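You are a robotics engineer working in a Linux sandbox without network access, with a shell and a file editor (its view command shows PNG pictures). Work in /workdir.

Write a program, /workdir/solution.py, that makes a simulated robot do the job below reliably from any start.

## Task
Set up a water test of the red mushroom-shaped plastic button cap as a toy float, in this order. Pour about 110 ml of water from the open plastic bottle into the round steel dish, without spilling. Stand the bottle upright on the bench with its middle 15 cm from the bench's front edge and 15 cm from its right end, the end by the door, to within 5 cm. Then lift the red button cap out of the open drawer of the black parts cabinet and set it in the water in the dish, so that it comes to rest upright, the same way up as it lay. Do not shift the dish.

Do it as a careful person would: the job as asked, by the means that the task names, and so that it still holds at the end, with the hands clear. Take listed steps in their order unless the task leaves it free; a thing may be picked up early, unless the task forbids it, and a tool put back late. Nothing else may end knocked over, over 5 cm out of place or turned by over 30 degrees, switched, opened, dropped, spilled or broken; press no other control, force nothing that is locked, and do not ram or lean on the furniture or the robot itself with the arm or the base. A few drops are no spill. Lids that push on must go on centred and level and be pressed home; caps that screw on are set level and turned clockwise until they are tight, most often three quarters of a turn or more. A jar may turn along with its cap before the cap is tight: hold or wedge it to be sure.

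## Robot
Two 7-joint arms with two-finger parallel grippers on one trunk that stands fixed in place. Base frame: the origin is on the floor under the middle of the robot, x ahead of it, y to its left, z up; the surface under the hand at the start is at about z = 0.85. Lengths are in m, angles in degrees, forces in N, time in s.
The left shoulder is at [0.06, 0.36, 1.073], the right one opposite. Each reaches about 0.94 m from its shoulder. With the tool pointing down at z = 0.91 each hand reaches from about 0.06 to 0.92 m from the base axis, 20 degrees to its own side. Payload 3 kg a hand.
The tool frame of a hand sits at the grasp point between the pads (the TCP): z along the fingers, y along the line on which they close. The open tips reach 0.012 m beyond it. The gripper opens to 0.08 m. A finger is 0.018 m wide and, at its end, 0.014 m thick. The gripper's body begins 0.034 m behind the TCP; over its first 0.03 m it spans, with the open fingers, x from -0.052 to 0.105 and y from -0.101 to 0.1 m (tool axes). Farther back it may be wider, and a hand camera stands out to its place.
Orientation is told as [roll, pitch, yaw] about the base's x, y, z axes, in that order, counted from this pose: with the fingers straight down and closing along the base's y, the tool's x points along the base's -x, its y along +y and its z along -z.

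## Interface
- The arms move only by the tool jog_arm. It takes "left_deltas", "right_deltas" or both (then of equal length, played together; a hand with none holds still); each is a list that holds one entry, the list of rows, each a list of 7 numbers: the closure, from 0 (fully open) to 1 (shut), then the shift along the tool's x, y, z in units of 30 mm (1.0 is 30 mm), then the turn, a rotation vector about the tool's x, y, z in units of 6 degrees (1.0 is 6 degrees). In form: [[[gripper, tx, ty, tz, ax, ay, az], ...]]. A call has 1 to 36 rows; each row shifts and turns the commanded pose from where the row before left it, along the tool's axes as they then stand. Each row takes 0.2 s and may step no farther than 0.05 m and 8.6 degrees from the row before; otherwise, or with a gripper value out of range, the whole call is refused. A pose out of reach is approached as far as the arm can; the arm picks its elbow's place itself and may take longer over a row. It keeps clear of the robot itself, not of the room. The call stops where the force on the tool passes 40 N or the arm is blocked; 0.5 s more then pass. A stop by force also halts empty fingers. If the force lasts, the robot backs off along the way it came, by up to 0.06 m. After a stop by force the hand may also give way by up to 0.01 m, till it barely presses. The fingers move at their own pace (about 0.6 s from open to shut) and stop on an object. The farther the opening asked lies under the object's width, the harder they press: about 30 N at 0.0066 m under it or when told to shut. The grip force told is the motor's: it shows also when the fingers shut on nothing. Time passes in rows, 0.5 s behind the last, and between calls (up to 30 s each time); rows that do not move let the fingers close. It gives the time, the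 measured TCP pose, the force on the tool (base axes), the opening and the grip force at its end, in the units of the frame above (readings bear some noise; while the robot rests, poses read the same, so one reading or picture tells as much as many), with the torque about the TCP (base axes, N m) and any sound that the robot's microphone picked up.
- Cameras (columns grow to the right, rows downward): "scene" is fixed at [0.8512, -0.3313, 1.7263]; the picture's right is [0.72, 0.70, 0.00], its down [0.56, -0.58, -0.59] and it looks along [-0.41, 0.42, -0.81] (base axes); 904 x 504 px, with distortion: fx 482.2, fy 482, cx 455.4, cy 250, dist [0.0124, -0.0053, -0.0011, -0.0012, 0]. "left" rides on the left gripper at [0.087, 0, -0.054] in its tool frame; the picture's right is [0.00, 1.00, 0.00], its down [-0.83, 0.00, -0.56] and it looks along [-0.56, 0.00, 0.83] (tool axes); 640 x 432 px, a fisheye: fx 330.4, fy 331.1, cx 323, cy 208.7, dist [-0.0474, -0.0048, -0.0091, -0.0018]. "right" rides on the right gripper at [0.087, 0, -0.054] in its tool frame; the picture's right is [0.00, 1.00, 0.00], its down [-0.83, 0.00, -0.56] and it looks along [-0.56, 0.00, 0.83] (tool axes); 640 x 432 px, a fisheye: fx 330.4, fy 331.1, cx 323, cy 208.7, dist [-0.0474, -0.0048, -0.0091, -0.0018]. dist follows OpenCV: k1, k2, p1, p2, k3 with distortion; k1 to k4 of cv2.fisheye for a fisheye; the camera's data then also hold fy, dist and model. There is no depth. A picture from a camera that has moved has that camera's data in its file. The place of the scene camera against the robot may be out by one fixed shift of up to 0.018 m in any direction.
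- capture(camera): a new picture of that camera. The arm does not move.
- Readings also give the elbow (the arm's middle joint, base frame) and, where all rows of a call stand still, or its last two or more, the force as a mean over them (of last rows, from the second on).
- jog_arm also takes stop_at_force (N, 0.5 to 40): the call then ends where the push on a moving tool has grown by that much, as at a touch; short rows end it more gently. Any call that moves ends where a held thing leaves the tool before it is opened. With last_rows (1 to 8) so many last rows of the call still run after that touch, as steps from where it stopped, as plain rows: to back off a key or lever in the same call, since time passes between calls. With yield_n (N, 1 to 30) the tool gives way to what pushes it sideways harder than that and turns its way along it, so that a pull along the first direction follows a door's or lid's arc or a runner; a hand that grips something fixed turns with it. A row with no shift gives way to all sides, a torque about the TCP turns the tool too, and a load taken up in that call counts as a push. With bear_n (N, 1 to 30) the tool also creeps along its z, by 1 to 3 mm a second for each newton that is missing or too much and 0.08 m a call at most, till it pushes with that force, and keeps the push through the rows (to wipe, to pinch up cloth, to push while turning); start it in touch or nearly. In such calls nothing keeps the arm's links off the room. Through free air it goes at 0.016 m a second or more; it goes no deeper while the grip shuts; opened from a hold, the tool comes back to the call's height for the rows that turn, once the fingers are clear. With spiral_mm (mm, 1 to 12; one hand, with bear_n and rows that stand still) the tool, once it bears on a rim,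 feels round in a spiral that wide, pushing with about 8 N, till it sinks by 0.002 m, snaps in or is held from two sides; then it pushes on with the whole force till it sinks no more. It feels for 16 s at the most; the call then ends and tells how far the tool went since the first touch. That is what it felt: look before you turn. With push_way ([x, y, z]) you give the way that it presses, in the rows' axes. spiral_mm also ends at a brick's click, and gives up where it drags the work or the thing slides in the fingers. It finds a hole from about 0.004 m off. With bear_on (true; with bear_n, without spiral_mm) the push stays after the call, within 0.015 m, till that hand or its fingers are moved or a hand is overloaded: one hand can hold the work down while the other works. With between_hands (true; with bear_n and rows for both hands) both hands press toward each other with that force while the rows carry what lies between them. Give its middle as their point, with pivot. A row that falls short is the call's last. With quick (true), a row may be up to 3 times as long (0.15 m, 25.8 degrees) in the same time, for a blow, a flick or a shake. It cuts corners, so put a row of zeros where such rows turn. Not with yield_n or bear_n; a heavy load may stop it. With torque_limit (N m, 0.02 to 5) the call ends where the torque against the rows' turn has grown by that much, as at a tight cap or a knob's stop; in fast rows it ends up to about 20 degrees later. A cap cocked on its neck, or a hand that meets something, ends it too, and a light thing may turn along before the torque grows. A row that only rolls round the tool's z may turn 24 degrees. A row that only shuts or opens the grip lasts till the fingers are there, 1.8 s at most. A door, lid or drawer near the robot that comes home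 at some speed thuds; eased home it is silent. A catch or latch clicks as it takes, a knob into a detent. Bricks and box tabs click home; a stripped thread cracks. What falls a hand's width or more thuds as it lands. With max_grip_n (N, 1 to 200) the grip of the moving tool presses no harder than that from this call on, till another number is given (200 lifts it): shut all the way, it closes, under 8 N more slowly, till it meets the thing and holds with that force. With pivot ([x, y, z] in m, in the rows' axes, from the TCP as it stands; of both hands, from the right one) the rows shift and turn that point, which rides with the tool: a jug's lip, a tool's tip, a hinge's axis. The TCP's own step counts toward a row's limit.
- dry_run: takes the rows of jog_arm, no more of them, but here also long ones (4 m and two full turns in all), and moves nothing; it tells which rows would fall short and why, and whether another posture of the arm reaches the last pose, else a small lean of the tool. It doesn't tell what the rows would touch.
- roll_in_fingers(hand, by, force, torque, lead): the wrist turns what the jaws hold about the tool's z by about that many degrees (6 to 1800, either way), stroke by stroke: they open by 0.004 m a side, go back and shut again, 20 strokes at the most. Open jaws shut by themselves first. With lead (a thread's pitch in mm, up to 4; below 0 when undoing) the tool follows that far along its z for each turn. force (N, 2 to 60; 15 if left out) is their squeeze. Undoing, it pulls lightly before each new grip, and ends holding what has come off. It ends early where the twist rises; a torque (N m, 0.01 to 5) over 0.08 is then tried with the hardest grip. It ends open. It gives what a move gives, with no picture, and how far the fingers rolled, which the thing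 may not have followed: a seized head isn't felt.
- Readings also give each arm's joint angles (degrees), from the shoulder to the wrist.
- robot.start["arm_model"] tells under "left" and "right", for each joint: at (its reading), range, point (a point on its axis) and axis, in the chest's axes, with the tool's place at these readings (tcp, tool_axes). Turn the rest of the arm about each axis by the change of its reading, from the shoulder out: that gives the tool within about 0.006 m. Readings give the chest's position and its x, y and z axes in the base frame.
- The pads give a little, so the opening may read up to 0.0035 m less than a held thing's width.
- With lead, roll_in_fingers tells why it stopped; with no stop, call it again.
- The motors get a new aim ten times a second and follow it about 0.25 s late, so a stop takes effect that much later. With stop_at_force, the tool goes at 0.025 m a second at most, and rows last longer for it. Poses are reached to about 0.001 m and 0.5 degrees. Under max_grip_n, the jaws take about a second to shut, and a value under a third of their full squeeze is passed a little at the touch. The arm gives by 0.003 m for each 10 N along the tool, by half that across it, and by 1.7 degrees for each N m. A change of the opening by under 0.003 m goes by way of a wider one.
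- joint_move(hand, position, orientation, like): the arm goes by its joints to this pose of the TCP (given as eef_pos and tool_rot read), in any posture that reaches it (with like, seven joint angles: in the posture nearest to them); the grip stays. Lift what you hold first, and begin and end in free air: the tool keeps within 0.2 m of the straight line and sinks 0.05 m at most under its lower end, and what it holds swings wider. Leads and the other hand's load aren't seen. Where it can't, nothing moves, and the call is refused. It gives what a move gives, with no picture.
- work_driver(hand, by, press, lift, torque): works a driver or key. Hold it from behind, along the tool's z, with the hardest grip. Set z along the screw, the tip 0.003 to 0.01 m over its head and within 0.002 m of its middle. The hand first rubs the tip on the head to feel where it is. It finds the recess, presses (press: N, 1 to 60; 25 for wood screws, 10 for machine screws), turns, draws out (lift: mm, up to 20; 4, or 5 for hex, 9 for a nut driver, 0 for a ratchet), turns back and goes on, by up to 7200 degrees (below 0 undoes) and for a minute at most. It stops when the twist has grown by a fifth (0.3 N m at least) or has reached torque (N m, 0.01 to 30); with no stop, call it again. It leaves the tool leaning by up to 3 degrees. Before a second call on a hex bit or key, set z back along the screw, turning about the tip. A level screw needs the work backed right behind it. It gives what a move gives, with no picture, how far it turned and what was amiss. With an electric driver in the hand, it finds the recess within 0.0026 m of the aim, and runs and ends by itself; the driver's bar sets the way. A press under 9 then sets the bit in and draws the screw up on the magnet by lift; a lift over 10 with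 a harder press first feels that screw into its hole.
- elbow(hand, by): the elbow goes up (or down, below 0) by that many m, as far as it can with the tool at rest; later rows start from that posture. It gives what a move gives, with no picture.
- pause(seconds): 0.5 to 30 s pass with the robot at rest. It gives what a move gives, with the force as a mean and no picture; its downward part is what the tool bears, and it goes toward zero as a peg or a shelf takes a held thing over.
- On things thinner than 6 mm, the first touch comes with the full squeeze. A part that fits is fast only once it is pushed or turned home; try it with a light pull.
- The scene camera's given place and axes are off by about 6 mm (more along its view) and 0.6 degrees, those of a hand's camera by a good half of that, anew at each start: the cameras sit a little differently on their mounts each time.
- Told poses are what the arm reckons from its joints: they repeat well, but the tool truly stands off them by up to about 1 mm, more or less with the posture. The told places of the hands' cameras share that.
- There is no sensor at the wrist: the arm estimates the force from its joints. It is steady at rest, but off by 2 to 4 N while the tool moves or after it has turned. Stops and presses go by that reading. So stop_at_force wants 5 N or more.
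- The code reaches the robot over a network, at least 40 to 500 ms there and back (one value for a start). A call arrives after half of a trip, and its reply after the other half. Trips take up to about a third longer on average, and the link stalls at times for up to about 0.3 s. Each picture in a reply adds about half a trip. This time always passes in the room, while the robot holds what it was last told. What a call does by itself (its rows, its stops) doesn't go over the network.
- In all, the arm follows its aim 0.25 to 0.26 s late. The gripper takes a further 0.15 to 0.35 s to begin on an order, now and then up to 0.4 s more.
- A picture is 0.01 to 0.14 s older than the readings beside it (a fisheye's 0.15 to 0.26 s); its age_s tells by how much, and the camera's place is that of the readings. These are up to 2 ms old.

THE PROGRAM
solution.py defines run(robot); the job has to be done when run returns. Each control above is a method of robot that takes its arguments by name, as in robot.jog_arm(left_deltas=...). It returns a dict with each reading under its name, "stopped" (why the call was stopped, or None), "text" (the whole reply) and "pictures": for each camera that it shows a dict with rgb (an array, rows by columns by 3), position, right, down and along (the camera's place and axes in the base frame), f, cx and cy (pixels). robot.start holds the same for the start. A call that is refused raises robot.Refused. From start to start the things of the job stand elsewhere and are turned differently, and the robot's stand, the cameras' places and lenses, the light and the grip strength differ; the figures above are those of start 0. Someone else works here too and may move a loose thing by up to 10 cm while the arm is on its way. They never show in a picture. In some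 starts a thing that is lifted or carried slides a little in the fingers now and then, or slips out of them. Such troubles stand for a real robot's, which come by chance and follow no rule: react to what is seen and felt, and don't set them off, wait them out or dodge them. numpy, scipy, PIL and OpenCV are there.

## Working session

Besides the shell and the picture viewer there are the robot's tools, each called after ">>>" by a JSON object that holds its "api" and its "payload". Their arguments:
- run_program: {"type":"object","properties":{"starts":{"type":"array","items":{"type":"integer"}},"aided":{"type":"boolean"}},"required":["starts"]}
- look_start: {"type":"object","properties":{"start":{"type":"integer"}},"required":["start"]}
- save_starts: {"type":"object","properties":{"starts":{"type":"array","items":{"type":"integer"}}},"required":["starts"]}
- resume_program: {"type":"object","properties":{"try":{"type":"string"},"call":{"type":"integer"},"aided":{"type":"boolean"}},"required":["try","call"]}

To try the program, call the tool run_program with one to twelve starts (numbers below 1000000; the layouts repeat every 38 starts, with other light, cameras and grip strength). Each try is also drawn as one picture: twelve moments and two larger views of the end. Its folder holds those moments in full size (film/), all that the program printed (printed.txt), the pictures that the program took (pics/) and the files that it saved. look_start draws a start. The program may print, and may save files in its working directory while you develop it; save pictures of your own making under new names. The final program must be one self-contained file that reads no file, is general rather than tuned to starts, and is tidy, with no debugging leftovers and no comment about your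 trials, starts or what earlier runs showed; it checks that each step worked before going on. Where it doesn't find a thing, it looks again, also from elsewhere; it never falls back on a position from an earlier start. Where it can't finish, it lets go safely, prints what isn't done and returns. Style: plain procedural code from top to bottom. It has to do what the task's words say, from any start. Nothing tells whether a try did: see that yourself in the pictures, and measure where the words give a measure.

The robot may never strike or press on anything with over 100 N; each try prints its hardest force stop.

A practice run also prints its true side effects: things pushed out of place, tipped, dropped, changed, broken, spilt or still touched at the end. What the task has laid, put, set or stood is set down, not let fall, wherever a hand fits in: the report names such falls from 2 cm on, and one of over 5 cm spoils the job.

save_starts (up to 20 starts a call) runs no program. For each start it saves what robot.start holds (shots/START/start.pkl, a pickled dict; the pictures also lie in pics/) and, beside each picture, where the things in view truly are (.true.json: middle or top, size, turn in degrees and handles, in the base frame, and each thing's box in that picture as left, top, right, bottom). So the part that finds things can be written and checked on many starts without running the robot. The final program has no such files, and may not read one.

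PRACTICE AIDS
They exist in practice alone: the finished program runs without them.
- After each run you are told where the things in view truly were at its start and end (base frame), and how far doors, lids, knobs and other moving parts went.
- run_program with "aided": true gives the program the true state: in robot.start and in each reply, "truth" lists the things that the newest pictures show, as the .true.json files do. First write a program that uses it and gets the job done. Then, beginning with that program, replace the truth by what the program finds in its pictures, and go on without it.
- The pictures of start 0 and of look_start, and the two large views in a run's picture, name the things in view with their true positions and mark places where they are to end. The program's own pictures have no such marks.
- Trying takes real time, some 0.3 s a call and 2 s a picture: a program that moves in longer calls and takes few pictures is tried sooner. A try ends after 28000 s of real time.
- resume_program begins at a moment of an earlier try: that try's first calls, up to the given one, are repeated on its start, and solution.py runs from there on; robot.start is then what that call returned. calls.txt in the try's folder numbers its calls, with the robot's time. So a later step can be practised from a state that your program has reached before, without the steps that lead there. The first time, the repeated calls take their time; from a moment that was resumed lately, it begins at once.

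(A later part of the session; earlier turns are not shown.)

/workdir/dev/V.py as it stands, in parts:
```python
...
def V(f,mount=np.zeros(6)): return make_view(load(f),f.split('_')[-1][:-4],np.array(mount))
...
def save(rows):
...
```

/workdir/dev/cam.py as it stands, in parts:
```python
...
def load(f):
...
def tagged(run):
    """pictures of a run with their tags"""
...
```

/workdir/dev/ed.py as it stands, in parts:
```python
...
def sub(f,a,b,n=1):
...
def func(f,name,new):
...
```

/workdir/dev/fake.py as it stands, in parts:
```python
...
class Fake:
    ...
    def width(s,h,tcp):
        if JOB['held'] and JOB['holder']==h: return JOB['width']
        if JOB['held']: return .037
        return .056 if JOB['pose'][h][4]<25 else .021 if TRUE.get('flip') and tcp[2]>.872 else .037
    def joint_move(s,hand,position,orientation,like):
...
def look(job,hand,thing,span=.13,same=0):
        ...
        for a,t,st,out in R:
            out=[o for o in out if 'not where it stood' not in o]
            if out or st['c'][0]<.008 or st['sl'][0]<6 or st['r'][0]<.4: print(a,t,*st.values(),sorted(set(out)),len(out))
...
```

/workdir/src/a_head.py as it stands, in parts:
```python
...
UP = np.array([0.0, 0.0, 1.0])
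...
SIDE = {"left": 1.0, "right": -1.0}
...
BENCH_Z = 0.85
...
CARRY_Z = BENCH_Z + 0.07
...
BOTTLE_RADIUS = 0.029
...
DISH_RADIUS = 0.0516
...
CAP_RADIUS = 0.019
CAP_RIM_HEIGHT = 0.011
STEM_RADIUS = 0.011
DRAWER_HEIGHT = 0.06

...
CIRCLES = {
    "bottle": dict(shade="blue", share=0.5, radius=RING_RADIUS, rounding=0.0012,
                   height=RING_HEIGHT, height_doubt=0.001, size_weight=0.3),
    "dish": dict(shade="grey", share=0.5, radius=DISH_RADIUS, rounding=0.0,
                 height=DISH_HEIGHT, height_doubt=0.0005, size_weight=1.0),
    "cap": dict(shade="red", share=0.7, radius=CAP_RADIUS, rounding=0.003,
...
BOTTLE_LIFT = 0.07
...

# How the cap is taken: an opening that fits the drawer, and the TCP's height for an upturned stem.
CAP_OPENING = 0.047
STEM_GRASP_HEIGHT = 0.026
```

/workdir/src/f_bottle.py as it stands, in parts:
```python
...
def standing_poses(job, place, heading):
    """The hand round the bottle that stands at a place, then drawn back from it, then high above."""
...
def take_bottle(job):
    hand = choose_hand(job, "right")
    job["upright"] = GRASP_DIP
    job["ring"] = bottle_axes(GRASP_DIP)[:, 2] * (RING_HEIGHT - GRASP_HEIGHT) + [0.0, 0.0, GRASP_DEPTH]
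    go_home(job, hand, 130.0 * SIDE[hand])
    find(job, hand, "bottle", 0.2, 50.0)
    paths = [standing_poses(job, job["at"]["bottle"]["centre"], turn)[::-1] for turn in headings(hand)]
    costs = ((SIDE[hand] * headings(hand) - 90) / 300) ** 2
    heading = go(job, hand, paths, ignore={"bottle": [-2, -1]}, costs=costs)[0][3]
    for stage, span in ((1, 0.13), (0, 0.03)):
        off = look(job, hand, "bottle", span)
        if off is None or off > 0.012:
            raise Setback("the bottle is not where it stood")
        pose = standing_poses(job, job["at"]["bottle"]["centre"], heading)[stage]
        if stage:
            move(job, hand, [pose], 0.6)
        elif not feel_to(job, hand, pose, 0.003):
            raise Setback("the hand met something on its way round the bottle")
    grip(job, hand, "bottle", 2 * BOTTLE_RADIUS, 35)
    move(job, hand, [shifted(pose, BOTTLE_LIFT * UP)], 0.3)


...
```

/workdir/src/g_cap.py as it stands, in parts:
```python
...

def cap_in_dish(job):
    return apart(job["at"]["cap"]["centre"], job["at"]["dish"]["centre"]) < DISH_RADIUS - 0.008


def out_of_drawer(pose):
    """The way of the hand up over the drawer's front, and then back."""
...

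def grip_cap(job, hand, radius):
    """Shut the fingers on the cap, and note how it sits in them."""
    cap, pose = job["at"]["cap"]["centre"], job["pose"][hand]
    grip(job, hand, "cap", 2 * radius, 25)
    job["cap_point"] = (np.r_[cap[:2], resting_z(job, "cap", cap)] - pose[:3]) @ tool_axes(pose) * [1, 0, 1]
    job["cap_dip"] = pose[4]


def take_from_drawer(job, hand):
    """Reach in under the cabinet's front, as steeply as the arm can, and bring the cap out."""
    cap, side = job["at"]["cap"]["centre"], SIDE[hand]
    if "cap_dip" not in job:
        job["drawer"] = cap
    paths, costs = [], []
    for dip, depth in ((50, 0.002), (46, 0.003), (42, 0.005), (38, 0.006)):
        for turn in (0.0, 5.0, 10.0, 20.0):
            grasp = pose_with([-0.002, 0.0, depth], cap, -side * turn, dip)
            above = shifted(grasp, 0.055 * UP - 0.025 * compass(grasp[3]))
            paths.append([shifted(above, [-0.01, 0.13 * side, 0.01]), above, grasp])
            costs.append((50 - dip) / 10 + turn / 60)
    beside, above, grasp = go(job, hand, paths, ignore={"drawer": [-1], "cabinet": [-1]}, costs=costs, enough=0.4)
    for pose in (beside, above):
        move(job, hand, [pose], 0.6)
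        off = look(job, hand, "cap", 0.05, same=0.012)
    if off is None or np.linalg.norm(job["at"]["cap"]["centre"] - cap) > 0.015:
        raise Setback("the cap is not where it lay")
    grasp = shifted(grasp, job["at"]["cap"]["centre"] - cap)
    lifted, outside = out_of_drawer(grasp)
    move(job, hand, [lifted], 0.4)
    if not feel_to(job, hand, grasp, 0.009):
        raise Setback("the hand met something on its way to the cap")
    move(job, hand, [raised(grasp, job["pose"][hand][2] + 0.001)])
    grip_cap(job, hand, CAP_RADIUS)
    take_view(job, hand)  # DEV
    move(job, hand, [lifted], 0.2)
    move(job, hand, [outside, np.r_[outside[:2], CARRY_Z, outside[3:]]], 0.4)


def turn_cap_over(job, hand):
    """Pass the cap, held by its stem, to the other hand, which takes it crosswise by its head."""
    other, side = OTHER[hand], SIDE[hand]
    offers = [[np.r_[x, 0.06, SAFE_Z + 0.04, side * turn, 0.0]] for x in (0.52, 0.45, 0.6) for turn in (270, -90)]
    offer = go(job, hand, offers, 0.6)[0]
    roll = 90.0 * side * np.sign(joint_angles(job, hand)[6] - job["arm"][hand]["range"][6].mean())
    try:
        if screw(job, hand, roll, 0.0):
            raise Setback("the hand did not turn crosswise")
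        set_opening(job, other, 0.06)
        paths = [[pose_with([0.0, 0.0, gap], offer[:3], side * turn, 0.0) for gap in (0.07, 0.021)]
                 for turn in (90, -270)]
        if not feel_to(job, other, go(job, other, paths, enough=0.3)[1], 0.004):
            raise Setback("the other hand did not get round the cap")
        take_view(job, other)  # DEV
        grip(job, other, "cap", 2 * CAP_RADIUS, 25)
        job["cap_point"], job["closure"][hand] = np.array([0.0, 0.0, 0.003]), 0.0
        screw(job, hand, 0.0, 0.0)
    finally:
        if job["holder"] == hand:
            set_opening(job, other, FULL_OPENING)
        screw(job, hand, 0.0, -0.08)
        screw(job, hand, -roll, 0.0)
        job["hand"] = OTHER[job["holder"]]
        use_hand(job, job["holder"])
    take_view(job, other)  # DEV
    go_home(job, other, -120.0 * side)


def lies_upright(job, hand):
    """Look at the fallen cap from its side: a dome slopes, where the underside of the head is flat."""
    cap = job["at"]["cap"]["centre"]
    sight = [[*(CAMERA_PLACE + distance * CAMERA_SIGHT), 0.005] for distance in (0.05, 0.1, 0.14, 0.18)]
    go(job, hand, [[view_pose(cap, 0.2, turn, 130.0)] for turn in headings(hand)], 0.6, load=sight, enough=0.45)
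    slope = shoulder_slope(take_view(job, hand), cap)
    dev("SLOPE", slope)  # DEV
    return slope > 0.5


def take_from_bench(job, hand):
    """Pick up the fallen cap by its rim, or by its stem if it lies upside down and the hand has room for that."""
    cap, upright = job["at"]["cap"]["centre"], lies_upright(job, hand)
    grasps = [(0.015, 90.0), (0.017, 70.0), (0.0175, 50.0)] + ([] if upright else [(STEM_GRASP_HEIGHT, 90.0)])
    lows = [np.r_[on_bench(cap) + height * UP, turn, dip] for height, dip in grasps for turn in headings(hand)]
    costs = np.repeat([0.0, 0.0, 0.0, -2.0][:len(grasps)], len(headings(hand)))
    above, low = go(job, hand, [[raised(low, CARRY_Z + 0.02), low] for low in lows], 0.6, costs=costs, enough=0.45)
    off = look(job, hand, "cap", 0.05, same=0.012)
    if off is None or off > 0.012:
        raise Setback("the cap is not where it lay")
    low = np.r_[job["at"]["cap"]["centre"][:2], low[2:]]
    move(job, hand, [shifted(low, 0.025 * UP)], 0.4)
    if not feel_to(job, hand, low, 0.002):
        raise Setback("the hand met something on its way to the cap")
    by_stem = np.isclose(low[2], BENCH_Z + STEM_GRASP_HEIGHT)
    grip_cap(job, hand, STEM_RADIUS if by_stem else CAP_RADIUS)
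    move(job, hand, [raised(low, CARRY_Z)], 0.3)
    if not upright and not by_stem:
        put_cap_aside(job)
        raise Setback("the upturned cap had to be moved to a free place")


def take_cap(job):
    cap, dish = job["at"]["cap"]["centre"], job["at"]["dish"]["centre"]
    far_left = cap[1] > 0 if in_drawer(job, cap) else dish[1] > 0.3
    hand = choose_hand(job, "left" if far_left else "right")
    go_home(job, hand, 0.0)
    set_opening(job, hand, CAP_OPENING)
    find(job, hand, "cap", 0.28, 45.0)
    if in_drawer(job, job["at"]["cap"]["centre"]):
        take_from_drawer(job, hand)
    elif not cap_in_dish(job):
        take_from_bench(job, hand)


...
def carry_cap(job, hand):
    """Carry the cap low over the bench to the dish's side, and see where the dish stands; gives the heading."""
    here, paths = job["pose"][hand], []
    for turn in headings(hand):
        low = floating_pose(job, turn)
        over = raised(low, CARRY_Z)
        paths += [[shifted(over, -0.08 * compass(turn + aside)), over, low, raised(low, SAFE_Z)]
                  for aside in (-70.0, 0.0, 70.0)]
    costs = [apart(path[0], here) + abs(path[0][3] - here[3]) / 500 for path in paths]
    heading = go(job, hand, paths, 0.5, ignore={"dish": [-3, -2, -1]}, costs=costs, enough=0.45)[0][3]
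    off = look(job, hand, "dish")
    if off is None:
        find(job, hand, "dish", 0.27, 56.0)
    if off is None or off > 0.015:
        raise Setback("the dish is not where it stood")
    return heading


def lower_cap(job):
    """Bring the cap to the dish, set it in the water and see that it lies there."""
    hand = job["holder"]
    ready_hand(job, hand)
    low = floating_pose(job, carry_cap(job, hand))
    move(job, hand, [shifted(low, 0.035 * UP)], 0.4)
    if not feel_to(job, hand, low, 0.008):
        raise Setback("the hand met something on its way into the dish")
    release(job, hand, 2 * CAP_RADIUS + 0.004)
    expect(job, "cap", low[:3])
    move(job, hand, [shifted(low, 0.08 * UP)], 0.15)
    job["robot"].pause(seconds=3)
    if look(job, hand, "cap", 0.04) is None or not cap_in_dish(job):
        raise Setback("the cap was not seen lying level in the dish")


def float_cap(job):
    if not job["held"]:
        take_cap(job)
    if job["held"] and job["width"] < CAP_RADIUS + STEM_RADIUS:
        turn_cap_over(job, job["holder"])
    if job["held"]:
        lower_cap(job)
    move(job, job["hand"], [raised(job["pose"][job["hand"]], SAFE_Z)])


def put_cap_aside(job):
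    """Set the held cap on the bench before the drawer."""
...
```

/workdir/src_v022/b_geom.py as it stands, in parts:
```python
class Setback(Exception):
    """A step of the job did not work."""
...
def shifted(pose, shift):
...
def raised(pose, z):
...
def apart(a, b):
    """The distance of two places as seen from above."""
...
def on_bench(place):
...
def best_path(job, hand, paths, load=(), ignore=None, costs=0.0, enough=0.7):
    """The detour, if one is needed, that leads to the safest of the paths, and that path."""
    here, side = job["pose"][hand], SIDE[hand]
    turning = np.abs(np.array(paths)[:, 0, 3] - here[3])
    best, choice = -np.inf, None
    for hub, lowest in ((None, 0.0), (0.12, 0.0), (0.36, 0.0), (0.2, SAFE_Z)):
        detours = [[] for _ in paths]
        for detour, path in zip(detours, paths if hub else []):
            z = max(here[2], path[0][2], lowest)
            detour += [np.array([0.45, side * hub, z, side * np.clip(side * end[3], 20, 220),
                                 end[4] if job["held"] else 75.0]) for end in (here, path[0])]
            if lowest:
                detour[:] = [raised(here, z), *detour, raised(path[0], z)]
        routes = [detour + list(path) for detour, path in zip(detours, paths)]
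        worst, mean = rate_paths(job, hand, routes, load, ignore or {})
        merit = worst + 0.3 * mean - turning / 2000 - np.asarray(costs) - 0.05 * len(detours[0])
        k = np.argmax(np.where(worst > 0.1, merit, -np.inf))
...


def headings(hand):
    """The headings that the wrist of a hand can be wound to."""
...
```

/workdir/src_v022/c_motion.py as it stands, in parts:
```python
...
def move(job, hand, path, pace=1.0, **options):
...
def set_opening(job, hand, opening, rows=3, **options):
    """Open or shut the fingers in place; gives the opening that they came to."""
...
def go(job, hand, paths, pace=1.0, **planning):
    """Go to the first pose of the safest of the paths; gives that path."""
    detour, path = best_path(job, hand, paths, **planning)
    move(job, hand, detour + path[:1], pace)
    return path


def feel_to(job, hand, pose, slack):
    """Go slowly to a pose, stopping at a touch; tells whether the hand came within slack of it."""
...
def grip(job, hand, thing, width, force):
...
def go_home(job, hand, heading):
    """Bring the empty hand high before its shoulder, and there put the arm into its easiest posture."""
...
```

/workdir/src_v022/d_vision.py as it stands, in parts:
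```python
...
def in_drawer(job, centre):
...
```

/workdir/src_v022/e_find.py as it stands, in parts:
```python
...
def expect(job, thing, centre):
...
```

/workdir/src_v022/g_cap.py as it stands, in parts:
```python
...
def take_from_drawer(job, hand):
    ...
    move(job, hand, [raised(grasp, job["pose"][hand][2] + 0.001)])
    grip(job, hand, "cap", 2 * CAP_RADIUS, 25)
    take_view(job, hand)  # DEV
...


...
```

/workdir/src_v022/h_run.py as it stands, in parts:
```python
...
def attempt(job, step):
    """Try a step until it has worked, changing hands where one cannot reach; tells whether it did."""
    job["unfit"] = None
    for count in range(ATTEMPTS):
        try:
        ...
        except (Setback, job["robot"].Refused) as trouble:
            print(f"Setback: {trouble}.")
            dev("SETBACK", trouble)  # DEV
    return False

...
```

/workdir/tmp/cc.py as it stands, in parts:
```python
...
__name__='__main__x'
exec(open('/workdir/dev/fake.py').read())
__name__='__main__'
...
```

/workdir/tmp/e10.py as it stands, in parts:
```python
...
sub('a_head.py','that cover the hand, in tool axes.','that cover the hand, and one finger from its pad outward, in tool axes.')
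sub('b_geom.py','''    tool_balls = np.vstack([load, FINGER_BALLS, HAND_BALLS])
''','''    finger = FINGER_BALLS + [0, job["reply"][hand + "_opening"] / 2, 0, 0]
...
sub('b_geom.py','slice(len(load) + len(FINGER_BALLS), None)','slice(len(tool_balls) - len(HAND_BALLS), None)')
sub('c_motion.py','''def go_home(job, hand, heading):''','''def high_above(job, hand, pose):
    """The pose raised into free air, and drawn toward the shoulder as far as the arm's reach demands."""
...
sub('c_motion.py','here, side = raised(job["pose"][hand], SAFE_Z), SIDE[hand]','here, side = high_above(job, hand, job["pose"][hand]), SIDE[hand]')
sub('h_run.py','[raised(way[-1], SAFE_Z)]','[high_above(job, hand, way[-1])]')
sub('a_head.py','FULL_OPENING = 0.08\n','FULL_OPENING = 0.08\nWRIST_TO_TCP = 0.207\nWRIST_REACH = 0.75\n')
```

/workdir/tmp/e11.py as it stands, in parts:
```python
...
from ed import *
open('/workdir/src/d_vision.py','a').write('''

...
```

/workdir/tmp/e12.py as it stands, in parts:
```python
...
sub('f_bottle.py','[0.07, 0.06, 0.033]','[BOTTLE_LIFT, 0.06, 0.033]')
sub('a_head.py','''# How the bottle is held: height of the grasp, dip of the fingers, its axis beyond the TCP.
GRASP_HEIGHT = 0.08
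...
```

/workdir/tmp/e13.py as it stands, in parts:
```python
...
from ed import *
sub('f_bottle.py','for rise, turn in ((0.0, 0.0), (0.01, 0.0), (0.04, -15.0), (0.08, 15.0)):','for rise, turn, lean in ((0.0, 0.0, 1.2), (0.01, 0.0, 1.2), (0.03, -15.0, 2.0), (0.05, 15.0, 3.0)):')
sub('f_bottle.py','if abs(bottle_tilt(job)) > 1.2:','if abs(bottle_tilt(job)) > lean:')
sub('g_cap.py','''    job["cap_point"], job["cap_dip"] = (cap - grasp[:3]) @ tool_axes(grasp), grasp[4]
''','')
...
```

```bash
cd /workdir && cat > tmp/z5.py <<'E'
exec(open('/workdir/dev/V.py').read())
A=[l for l in tagged('runs/024_start75') if 'take_bottle' in l['tag']]
B=[l for l in tagged('runs/024_start44') if 'lower_cap' in l['tag']]
C=[l for l in tagged('runs/024_start74') if 'take_from_bench' in l['tag']]
I=[load(l['file'])['rgb'] for l in (A[0],A[1],B[0],C[1])]
save([I[:2],I[2:]])
E
python3 tmp/z5.py
```

```text
(no output)
```

View /workdir/tmp/m.png

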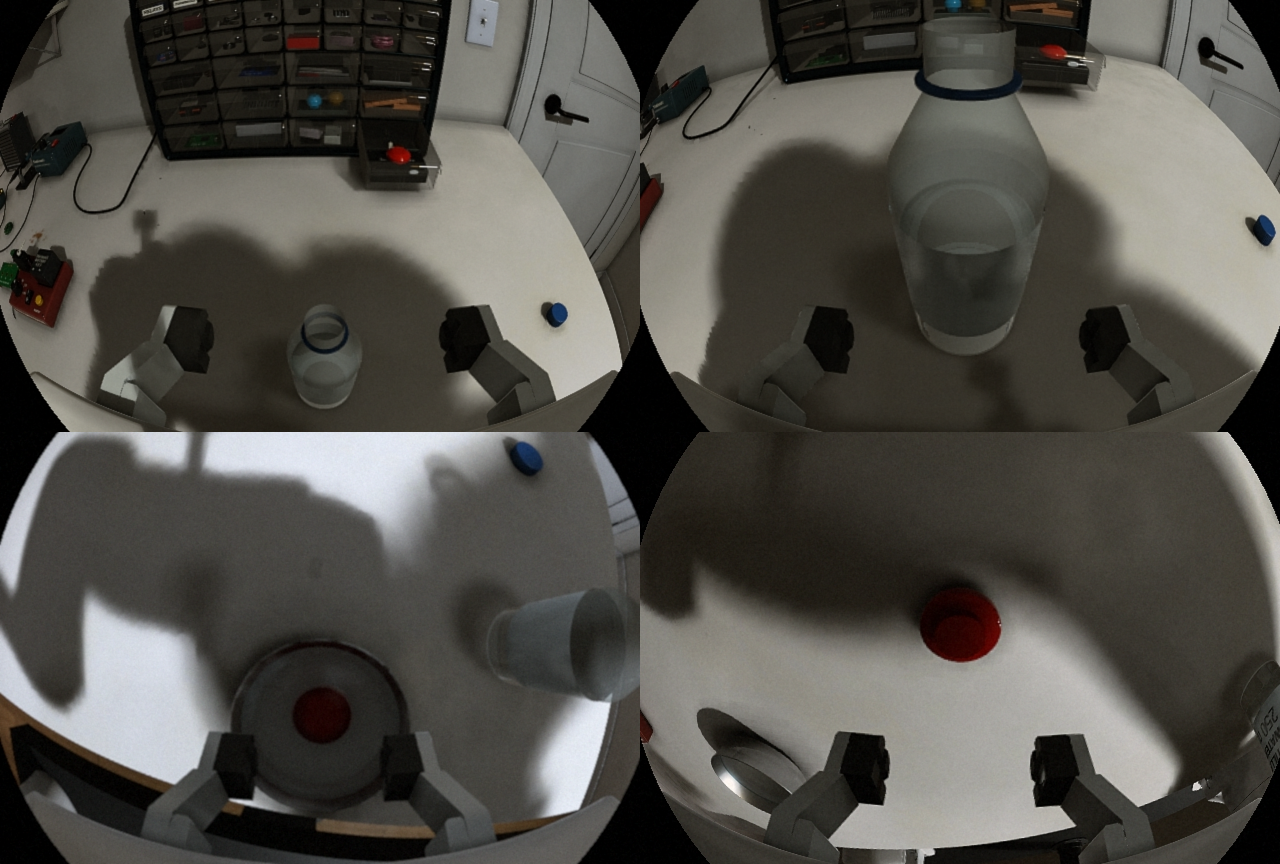

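```bash
cd /workdir && ./lg runs/024_start44 | grep -A4 lower_cap | cut -c1-150; ./lg runs/024_start74 | sed -n '/missed/,$p' | cut -c1-150 | sed -n '7,32p'; grep -o '"cap": [^]]*]}}' runs/024_start74/log.txt | uniq | tail -12; for r in runs/02[34]_*; do ./lg $r | grep -A2 lower_cap | grep spot | awk '{printf "%s %s  ", $3, substr($4,1,7)}'; echo -n "| "; done
```

```text
PIC28 l look<lower_cap {b: [-1,-1,0],d: [-1,0,-1],c: [-1,1,17]}
 spot cap 0.42 None
 spot cap 0.69 None
SETBACK the cap was not seen lying level in the dish
 jog l 249.8 5 [0.363 -0.034 0.968 9.815 54.9 ] err [0. -0.1 -0.1 0. 0. ] q [86 -2 -27 141 -56 42 -68] F [-0.8,-1.0,0.4] o 0.0473 0.2 
 jog r 259.9 3 [0.58 -0.2 1.18 0.1 90. ] err [-0.3 0.1 0. -0.1 0. ] q [16 -3 1 106 0 77 -163] F [-0.3,1.1,0.1] o 0.056 0.3 
 plan right 1.0 0 [0.446 0.012 1.035 -0. 45. ]
 jog r 263.0 11 [0.447 0.013 1.036 -0.059 45. ] err [0.9 0.5 1.3 -0.1 -0. ] q [16 -8 32 140 -65 31 -78] F [0.5,-0.8,0.9] o 0.047 0.0 
PIC27 r look<find {b: [-1,-1,0],d: [-1,0,0],c: [87,20,-2,180]}
 spot cap 0.9 ((0.98),([0.4315,-0.0094,0.8524]))
 spot cap 0.91 ((0.98),([0.4314,-0.0094,0.8519]))
 look cap [0.4326 -0.0088 0.861 ] off 0.0933 mount [2. 2.1 2.3 0.5 -0.3 -0.2]
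 plan right 1.0 0 [0.523 -0.009 0.93 -0. 130. ]
 jog r 270.1 28 [0.523 -0.009 0.929 -0.2 129.8 ] err [-0.1 0.2 -1. -0.2 -0.2] q [11 39 25 87 7 90 -146] F [0.3,-1.1,0.7] o 0.047 0.2 
PIC28 r lies_upright<take_from_bench {b: [-1,-1,0],d: [-1,0,0],c: [-2,-1,-1,180]}
SLOPE 0.33061185515539854
 plan right 1.0 0 [0.433 -0.009 0.876 -0. 90. ]
 jog r 274.6 14 [0.433 -0.008 0.94 0.4 90.1 ] err [0.6 0.4 0.2 0.4 0.1] q [15 6 28 134 -4 41 -135] F [-0.2,-0.1,1.0] o 0.047 0.1 
PIC29 r look<take_from_bench {b: [-1,-1,0],d: [-1,0,0],c: [-2,-1,-1,180]}
 spot cap 1.0 ((0.87),([0.4319,-0.009 ,0.8578]))
 spot cap 1.0 ((0.87),([0.4327,-0.009 ,0.859 ]))
 look cap [0.4325 -0.009 0.8591] off 0.0012 mount [1.9 2.3 2.3 0.5 -0.2 -0.2]
 jog r 276.6 5 [0.432 -0.009 0.901 -0.1 89.9 ] err [-0.8 0.1 0.4 -0.1 -0.1] q [16 10 27 135 -8 36 -130] F [-0.2,0.1,0.6] o 0.047 0.1 
 jog r 278.4 4 [0.432 -0.009 0.876 -0.101 90.2 ] err [-0.4 -0.2 0.3 -0.1 0.2] q [16 14 26 135 -11 33 -129] F [0.2,-1.0,0.4] o 0.047 0.0 
 jog r 280.6 8 [0.432 -0.009 0.876 -0.098 90.3 ] err [0. -0.2 -0.4 0. 0.1] q [17 14 26 135 -11 33 -129] F [0.8,-0.5,0.3] o 0.0213 24.2 
 jog r 282.4 6 [0.433 -0.009 0.92 -0.1 90.1 ] err [0.4 0.1 0.2 -0.1 0.1] q [15 8 28 134 -6 39 -133] F [0.2,0.1,-1.4] o 0.0213 24.0 
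 plan right 1.0 0 [0.45 0.06 1.14 -270. 0. ]
 jog r 289.4 31 [0.438 0.014 0.994 -89.75 59.8 ] err [-0.3 0. 0. 0.3 -0.3] q [30 17 23 108 -24 83 -28] F [0.5,-1.5,-0.7] o 0.0213 24.2 
 jog r 296.2 31 [0.444 0.037 1.066 -180.287 30. ] err [-0.3 -0.4 -0.4 -0.3 -0. ] q [24 34 12 78 29 117 39] F [2.3,-0.9,-0.9] o 0.0213 23.8 
 jog r 303.0 31 [0.45 0.06 1.141 -270. 0. ] err [0.3 0.4 0.8 0. 0. ] q [20 -6 13 137 114 67 44] F [3.9,-1.6,-4.4] o 0.0213 24.0 
 jog r 306.8 1 [0.45 0.061 1.141 -270. 0. ] err [0. 0. 0. 0. 0.] q [18 -6 14 137 114 67 -46] F [1.4,-0.3,-3.1] o 0.0216 24.6 
"cap": [0.827, -0.029, 0.907, 0]}}
"cap": [0.827, -0.029, 0.907, 1]}}
"cap": [0.525, 0.013, 0.859, 180]}}
"cap": [0.435, -0.008, 0.859, 180]}}
"cap": [0.448, 0.077, 1.142, 90]}}
"cap": [0.451, 0.077, 1.141, 90]}}
"cap": [0.458, 0.208, 1.059, 34]}}
"cap": [0.459, 0.277, 1.056, 34]}}
"cap": [0.355, 0.142, 1.041, 60]}}
"cap": [0.407, 0.158, 0.916, 0]}}
"cap": [0.434, 0.232, 0.868, 0]}}
1.0 ((1.0),  1.0 ((1.0),  | 0.84 ((1.0),  0.91 ((1.0),  | 0.87 ((1.0),  0.95 ((1.0),  | 1.0 ((1.0),  1.0 ((1.0),  | 0.93 ((1.0),  0.98 ((1.0),  | 1.0 ((1.0),  1.0 ((1.0),  | 0.75 ((1.0),  0.9 ((1.0),  | 0.42 None  0.69 None  | 1.0 ((1.0),  1.0 ((1.0),  | 0.77 ((1.0),  0.91 ((1.0),  | 0.73 ((1.0),  0.86 ((1.0),  | 0.78 ((1.0),  0.92 ((1.0),  | 1.0 ((1.0),  1.0 ((1.0),  | 0.78 ((1.0),  0.92 ((1.0),  | 0.8 ((1.0),  0.92 ((1.0),  | 0.57 None  0.81 ((0.96)  | 0.97 ((0.81)  1.0 ((0.81)  | 0.7 None  0.87 ((1.0),  | 
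```

```bash
cd /workdir && cat > tmp/e14.py <<'E'
import sys;sys.path.insert(0,'/workdir/dev')
from ed import *
# another way after a setback
sub('b_geom.py','''    """The detour, if one is needed, that leads to the safest of the paths, and that path."""
    here, side = job["pose"][hand], SIDE[hand]
    turning = np.abs(np.array(paths)[:, 0, 3] - here[3])
''','''    """The detour, if one is needed, that leads to the safest of the paths, and that path.

    Paths are less welcome that begin like one that led to a setback.
    """
    here, side, firsts = job["pose"][hand], SIDE[hand], np.array(paths)[:, 0]
    costs = costs + np.abs(firsts[:, 3] - here[3]) / 2000
    for aim in job["failed_aims"]:
        costs += 0.5 * np.exp(-(((firsts - aim) / [0.08, 0.08, 0.08, 30.0, 30.0]) ** 2).sum(1))
''')
sub('b_geom.py','worst + 0.3 * mean - turning / 2000 - np.asarray(costs) - 0.05','worst + 0.3 * mean - costs - 0.05')
sub('c_motion.py','''    move(job, hand, detour + path[:1], pace)
''','''    job["aim"] = path[0]
    move(job, hand, detour + path[:1], pace)
''')
sub('h_run.py','''    job["unfit"] = None
''','''    job.update(unfit=None, aim=np.zeros(5), failed_aims=[])
''')
sub('h_run.py','''            print(f"Setback: {trouble}.")
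''','''            print(f"Setback: {trouble}.")
            job["failed_aims"].append(job["aim"])
''')
# second look at the bottle from higher up
sub('f_bottle.py','''    for stage, span in ((1, 0.13), (0, 0.03)):
        off = look(job, hand, "bottle", span)
        if off is None or off > 0.012:
            raise Setback("the bottle is not where it stood")
        pose = standing_poses(job, job["at"]["bottle"]["centre"], heading)[stage]
        if stage:
            move(job, hand, [pose], 0.6)
        elif not feel_to(job, hand, pose, 0.003):
            raise Setback("the hand met something on its way round the bottle")
    grip(job, hand, "bottle", 2 * BOTTLE_RADIUS, 35)
    move(job, hand, [shifted(pose, BOTTLE_LIFT * UP)], 0.3)
''','''    for span, height in ((0.13, 0.04), (0.03, 0.0)):
        off = look(job, hand, "bottle", span)
        if off is None or off > 0.012:
            raise Setback("the bottle was not seen where it stood")
        around, back, _ = standing_poses(job, job["at"]["bottle"]["centre"], heading)
        move(job, hand, [shifted(back, height * UP)], 0.6)
    if not feel_to(job, hand, around, 0.003):
        raise Setback("the hand met something on its way round the bottle")
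    grip(job, hand, "bottle", 2 * BOTTLE_RADIUS, 35)
    move(job, hand, [shifted(around, BOTTLE_LIFT * UP)], 0.3)
''')
sub('f_bottle.py','the dish is not where it stood','the dish was not seen where it stood')
sub('g_cap.py','the dish is not where it stood','the dish was not seen where it stood')
sub('g_cap.py','the cap is not where it lay','the cap was not seen where it lay',0)
# rim grasp only
sub('a_head.py','STEM_RADIUS = 0.011\n','FLOATING_RIM_HEIGHT = 0.0185\n')
sub('a_head.py','''# How the cap is taken: an opening that fits the drawer, and the TCP's height for an upturned stem.
CAP_OPENING = 0.047
STEM_GRASP_HEIGHT = 0.026
''','''# How the cap is taken: an opening that fits the drawer, and the TCP's height over the bench for each dip.
CAP_OPENING = 0.047
BENCH_GRASPS = {90.0: 0.015, 70.0: 0.017, 50.0: 0.0175}
''')
sub('g_cap.py','def grip_cap(job, hand, radius):','def grip_cap(job, hand):')
sub('g_cap.py','grip(job, hand, "cap", 2 * radius, 25)','grip(job, hand, "cap", 2 * CAP_RADIUS, 25)')
sub('g_cap.py','grip_cap(job, hand, CAP_RADIUS)','grip_cap(job, hand)')
func('g_cap.py','take_from_bench','''
def take_from_bench(job, hand):
    """Pick up the fallen cap by its rim. To be turned over, it has to be taken from straight above."""
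    job["upturned"] = lies_upturned(job, hand)
    lows = [np.r_[on_bench(job["at"]["cap"]["centre"]) + height * UP, turn, dip]
            for dip, height in BENCH_GRASPS.items() for turn in headings(hand)]
    costs = [2.0 if job["upturned"] and low[4] < 90 else 0.0 for low in lows]
    low = go(job, hand, [[raised(low, CARRY_Z + 0.02), low] for low in lows], 0.6, costs=costs, enough=0.45)[1]
    off = look(job, hand, "cap", 0.05, same=0.012)
    if off is None or off > 0.012:
        raise Setback("the cap was not seen where it lay")
    low[:2] = job["at"]["cap"]["centre"][:2]
    move(job, hand, [shifted(low, 0.025 * UP)], 0.4)
    if not feel_to(job, hand, low, 0.002):
        raise Setback("the hand met something on its way to the cap")
    grip_cap(job, hand)
    move(job, hand, [raised(low, CARRY_Z)], 0.3)
    if job["upturned"] and low[4] < 90:
        put_cap_aside(job)
        raise Setback("the upturned cap had to be moved to a free place")
''')
sub('g_cap.py','def lies_upright(job, hand):','def lies_upturned(job, hand):')
sub('g_cap.py','return slope > 0.5','return slope < 0.55')
sub('g_cap.py','"""Pass the cap, held by its stem, to the other hand, which takes it crosswise by its head."""','"""Pass the upturned cap to the other hand, which takes it crosswise from the side of its dome."""')
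sub('g_cap.py','for gap in (0.07, 0.021)]','for gap in (0.07, 0.01)]')
sub('g_cap.py','go(job, other, paths, enough=0.3)','go(job, other, paths, enough=0.2)')
sub('g_cap.py','''        job["cap_point"], job["closure"][hand] = np.array([0.0, 0.0, 0.003]), 0.0
''','''        job.update(cap_point=np.array([0.0, 0.0, 0.003]), upturned=False)
        job["closure"][hand] = 0.0
''')
sub('g_cap.py','if job["held"] and job["width"] < CAP_RADIUS + STEM_RADIUS:','if job["held"] and job["upturned"]:')
sub('g_cap.py','''    go_home(job, hand, 0.0)
    set_opening(job, hand, CAP_OPENING)
''','''    job["upturned"] = False
    go_home(job, hand, 0.0)
    set_opening(job, hand, CAP_OPENING)
''')
sub('g_cap.py','expect(job, "cap", low[:3])','expect(job, "cap", on_bench(low) + FLOATING_RIM_HEIGHT * UP)')
sub('g_cap.py','''def cap_in_dish(job):
    return apart(job["at"]["cap"]["centre"], job["at"]["dish"]["centre"]) < DISH_RADIUS - 0.008


''','')
sub('g_cap.py','cap_in_dish(job)','in_dish(job, job["at"]["cap"]["centre"])',0)
func('d_vision.py','resting_z','''
def in_dish(job, centre):
    return apart(centre, job["at"]["dish"]["centre"]) < DISH_RADIUS - 0.012


def resting_z(job, thing, centre):
    """How high the circle of a thing lies that rests at a place."""
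    if thing == "cap" and not in_drawer(job, centre):
        return BENCH_Z + (FLOATING_RIM_HEIGHT if in_dish(job, centre) else CAP_RIM_HEIGHT)
    return BENCH_Z + CIRCLES[thing]["height"]
''')
s=open('/workdir/dev/fake.py').read()
s=s.replace(" else .021 if TRUE.get('flip') and tcp[2]>.872 else .037"," else .037").replace("'not where it stood'","'where it stood'")
open('/workdir/dev/fake.py','w').write(s)
E
python3 tmp/e14.py; grep -n 'job\["at"\]\[' src/*.py | wc -l; grep -n 'expect(' src/*.py
```

```text
33
src/c_motion.py:34:        expect(job, lost, np.r_[tcp[:2], resting_z(job, lost, tcp)])
src/e_find.py:18:def expect(job, thing, centre):
src/e_find.py:30:    expect(job, thing, places[np.unravel_index(np.argmax(votes), size)])
src/e_find.py:43:        expect(job, thing, outline["centre"])
src/f_bottle.py:85:    expect(job, "bottle", on_bench(place) + RING_HEIGHT * UP)
src/g_cap.py:157:    expect(job, "cap", on_bench(low) + FLOATING_RIM_HEIGHT * UP)
src/g_cap.py:182:    expect(job, "cap", on_bench(low) + CAP_RIM_HEIGHT * UP)
```

```bash
cd /workdir && ls && wc -l src/*.py && cat mk && cat src/g_cap.py
```

```text
dev
dm
layouts.json
lg
mk
mont.py
pics
runs
shots
show.py
solution.py
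src
src_v010
src_v022
start0
tab.py
tmp
wl
   97 src/a_head.py
  208 src/b_geom.py
  139 src/c_motion.py
  213 src/d_vision.py
   29 src/dev.py
   92 src/e_find.py
  207 src/f_bottle.py
  183 src/g_cap.py
   59 src/h_run.py
 1227 total
#!/bin/bash
cd /workdir
if [ "$1" = final ]; then cat src/[a-h]_*.py | grep -v '# DEV' > solution.py
else cat src/[a-h]_*.py src/dev.py $1 > solution.py; fi
python3 -c "import ast;ast.parse(open('solution.py').read())" && wc -l solution.py


# ---------------------------------------------------------------- the cap

def out_of_drawer(pose):
    """The way of the hand up over the drawer's front, and then back."""
    return [shifted(pose, 0.035 * UP - back * compass(pose[3])) for back in (0.006, 0.126)]


def grip_cap(job, hand):
    """Shut the fingers on the cap, and note how it sits in them."""
    cap, pose = job["at"]["cap"]["centre"], job["pose"][hand]
    grip(job, hand, "cap", 2 * CAP_RADIUS, 25)
    job["cap_point"] = (np.r_[cap[:2], resting_z(job, "cap", cap)] - pose[:3]) @ tool_axes(pose) * [1, 0, 1]
    job["cap_dip"] = pose[4]


def take_from_drawer(job, hand):
    """Reach in under the cabinet's front, as steeply as the arm can, and bring the cap out."""
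    cap, side = job["at"]["cap"]["centre"], SIDE[hand]
    if "cap_dip" not in job:
        job["drawer"] = cap
    paths, costs = [], []
    for dip, depth in ((50, 0.002), (46, 0.003), (42, 0.005), (38, 0.006)):
        for turn in (0.0, 5.0, 10.0, 20.0):
            grasp = pose_with([-0.002, 0.0, depth], cap, -side * turn, dip)
            above = shifted(grasp, 0.055 * UP - 0.025 * compass(grasp[3]))
            paths.append([shifted(above, [-0.01, 0.13 * side, 0.01]), above, grasp])
            costs.append((50 - dip) / 10 + turn / 60)
    beside, above, grasp = go(job, hand, paths, ignore={"drawer": [-1], "cabinet": [-1]}, costs=costs, enough=0.4)
    for pose in (beside, above):
        move(job, hand, [pose], 0.6)
        off = look(job, hand, "cap", 0.05, same=0.012)
    if off is None or np.linalg.norm(job["at"]["cap"]["centre"] - cap) > 0.015:
        raise Setback("the cap was not seen where it lay")
    grasp = shifted(grasp, job["at"]["cap"]["centre"] - cap)
    lifted, outside = out_of_drawer(grasp)
    move(job, hand, [lifted], 0.4)
    if not feel_to(job, hand, grasp, 0.009):
        raise Setback("the hand met something on its way to the cap")
    move(job, hand, [raised(grasp, job["pose"][hand][2] + 0.001)])
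    grip_cap(job, hand)
    take_view(job, hand)  # DEV
    move(job, hand, [lifted], 0.2)
    move(job, hand, [outside, np.r_[outside[:2], CARRY_Z, outside[3:]]], 0.4)


def turn_cap_over(job, hand):
    """Pass the upturned cap to the other hand, which takes it crosswise from the side of its dome."""
    other, side = OTHER[hand], SIDE[hand]
    offers = [[np.r_[x, 0.06, SAFE_Z + 0.04, side * turn, 0.0]] for x in (0.52, 0.45, 0.6) for turn in (270, -90)]
    offer = go(job, hand, offers, 0.6)[0]
    roll = 90.0 * side * np.sign(joint_angles(job, hand)[6] - job["arm"][hand]["range"][6].mean())
    try:
        if screw(job, hand, roll, 0.0):
            raise Setback("the hand did not turn crosswise")
        set_opening(job, other, 0.06)
        paths = [[pose_with([0.0, 0.0, gap], offer[:3], side * turn, 0.0) for gap in (0.07, 0.01)]
                 for turn in (90, -270)]
        if not feel_to(job, other, go(job, other, paths, enough=0.2)[1], 0.004):
            raise Setback("the other hand did not get round the cap")
        take_view(job, other)  # DEV
        grip(job, other, "cap", 2 * CAP_RADIUS, 25)
        job.update(cap_point=np.array([0.0, 0.0, 0.003]), upturned=False)
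        job["closure"][hand] = 0.0
        screw(job, hand, 0.0, 0.0)
    finally:
        if job["holder"] == hand:
            set_opening(job, other, FULL_OPENING)
        screw(job, hand, 0.0, -0.08)
        screw(job, hand, -roll, 0.0)
        job["hand"] = OTHER[job["holder"]]
        use_hand(job, job["holder"])
    take_view(job, other)  # DEV
    go_home(job, other, -120.0 * side)


def lies_upturned(job, hand):
    """Look at the fallen cap from its side: a dome slopes, where the underside of the head is flat."""
    cap = job["at"]["cap"]["centre"]
    sight = [[*(CAMERA_PLACE + distance * CAMERA_SIGHT), 0.005] for distance in (0.05, 0.1, 0.14, 0.18)]
    go(job, hand, [[view_pose(cap, 0.2, turn, 130.0)] for turn in headings(hand)], 0.6, load=sight, enough=0.45)
    slope = shoulder_slope(take_view(job, hand), cap)
    dev("SLOPE", slope)  # DEV
    return slope < 0.55


def take_from_bench(job, hand):
    """Pick up the fallen cap by its rim. To be turned over, it has to be taken from straight above."""
    job["upturned"] = lies_upturned(job, hand)
    lows = [np.r_[on_bench(job["at"]["cap"]["centre"]) + height * UP, turn, dip]
            for dip, height in BENCH_GRASPS.items() for turn in headings(hand)]
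    costs = [2.0 if job["upturned"] and low[4] < 90 else 0.0 for low in lows]
    low = go(job, hand, [[raised(low, CARRY_Z + 0.02), low] for low in lows], 0.6, costs=costs, enough=0.45)[1]
    off = look(job, hand, "cap", 0.05, same=0.012)
    if off is None or off > 0.012:
        raise Setback("the cap was not seen where it lay")
    low[:2] = job["at"]["cap"]["centre"][:2]
    move(job, hand, [shifted(low, 0.025 * UP)], 0.4)
    if not feel_to(job, hand, low, 0.002):
        raise Setback("the hand met something on its way to the cap")
    grip_cap(job, hand)
    move(job, hand, [raised(low, CARRY_Z)], 0.3)
    if job["upturned"] and low[4] < 90:
        put_cap_aside(job)
        raise Setback("the upturned cap had to be moved to a free place")


def take_cap(job):
    cap, dish = job["at"]["cap"]["centre"], job["at"]["dish"]["centre"]
    far_left = cap[1] > 0 if in_drawer(job, cap) else dish[1] > 0.3
    hand = choose_hand(job, "left" if far_left else "right")
    job["upturned"] = False
    go_home(job, hand, 0.0)
    set_opening(job, hand, CAP_OPENING)
    find(job, hand, "cap", 0.28, 45.0)
    if in_drawer(job, job["at"]["cap"]["centre"]):
        take_from_drawer(job, hand)
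    elif not in_dish(job, job["at"]["cap"]["centre"]):
        take_from_bench(job, hand)


def floating_pose(job, heading):
    """The hand with the stem of the held cap in the water, the fingers clear of the dish's wall."""
    dip = max(job["cap_dip"], min(job["cap_dip"] + 8, 55.0))
    place = on_bench(job["at"]["dish"]["centre"]) + 0.01 * np.cos(np.radians(dip)) * compass(heading)
    return pose_with(job["cap_point"], place + (DISH_FLOOR + POUR_ML / DISH_ML_PER_M + 0.01) * UP, heading, dip)


def carry_cap(job, hand):
    """Carry the cap low over the bench to the dish's side, and see where the dish stands; gives the heading."""
    here, paths = job["pose"][hand], []
    for turn in headings(hand):
        low = floating_pose(job, turn)
        over = raised(low, CARRY_Z)
        paths += [[shifted(over, -0.08 * compass(turn + aside)), over, low, raised(low, SAFE_Z)]
                  for aside in (-70.0, 0.0, 70.0)]
    costs = [apart(path[0], here) + abs(path[0][3] - here[3]) / 500 for path in paths]
    heading = go(job, hand, paths, 0.5, ignore={"dish": [-3, -2, -1]}, costs=costs, enough=0.45)[0][3]
    off = look(job, hand, "dish")
    if off is None:
        find(job, hand, "dish", 0.27, 56.0)
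    if off is None or off > 0.015:
        raise Setback("the dish was not seen where it stood")
    return heading


def lower_cap(job):
    """Bring the cap to the dish, set it in the water and see that it lies there."""
    hand = job["holder"]
    ready_hand(job, hand)
    low = floating_pose(job, carry_cap(job, hand))
    move(job, hand, [shifted(low, 0.035 * UP)], 0.4)
    if not feel_to(job, hand, low, 0.008):
        raise Setback("the hand met something on its way into the dish")
    release(job, hand, 2 * CAP_RADIUS + 0.004)
    expect(job, "cap", on_bench(low) + FLOATING_RIM_HEIGHT * UP)
    move(job, hand, [shifted(low, 0.08 * UP)], 0.15)
    job["robot"].pause(seconds=3)
    if look(job, hand, "cap", 0.04) is None or not in_dish(job, job["at"]["cap"]["centre"]):
        raise Setback("the cap was not seen lying level in the dish")


def float_cap(job):
    if not job["held"]:
        take_cap(job)
    if job["held"] and job["upturned"]:
        turn_cap_over(job, job["holder"])
    if job["held"]:
        lower_cap(job)
    move(job, job["hand"], [raised(job["pose"][job["hand"]], SAFE_Z)])


def put_cap_aside(job):
    """Set the held cap on the bench before the drawer."""
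    hand = job["holder"]
    places = [on_bench(job["drawer"]) + [-0.18, aside, 0.02] for aside in (-0.1, 0.0, 0.1)]
    lows = [pose_with(job["cap_point"], place, turn, job["cap_dip"]) for place in places for turn in headings(hand)]
    above, low = go(job, hand, [[raised(low, CARRY_Z), low] for low in lows], 0.6)
    try_move(job, hand, [shifted(low, -0.008 * UP)], 0.1, stop_at_force=6)
    release(job, hand, CAP_OPENING)
    expect(job, "cap", on_bench(low) + CAP_RIM_HEIGHT * UP)
    move(job, hand, [above], 0.3)
```

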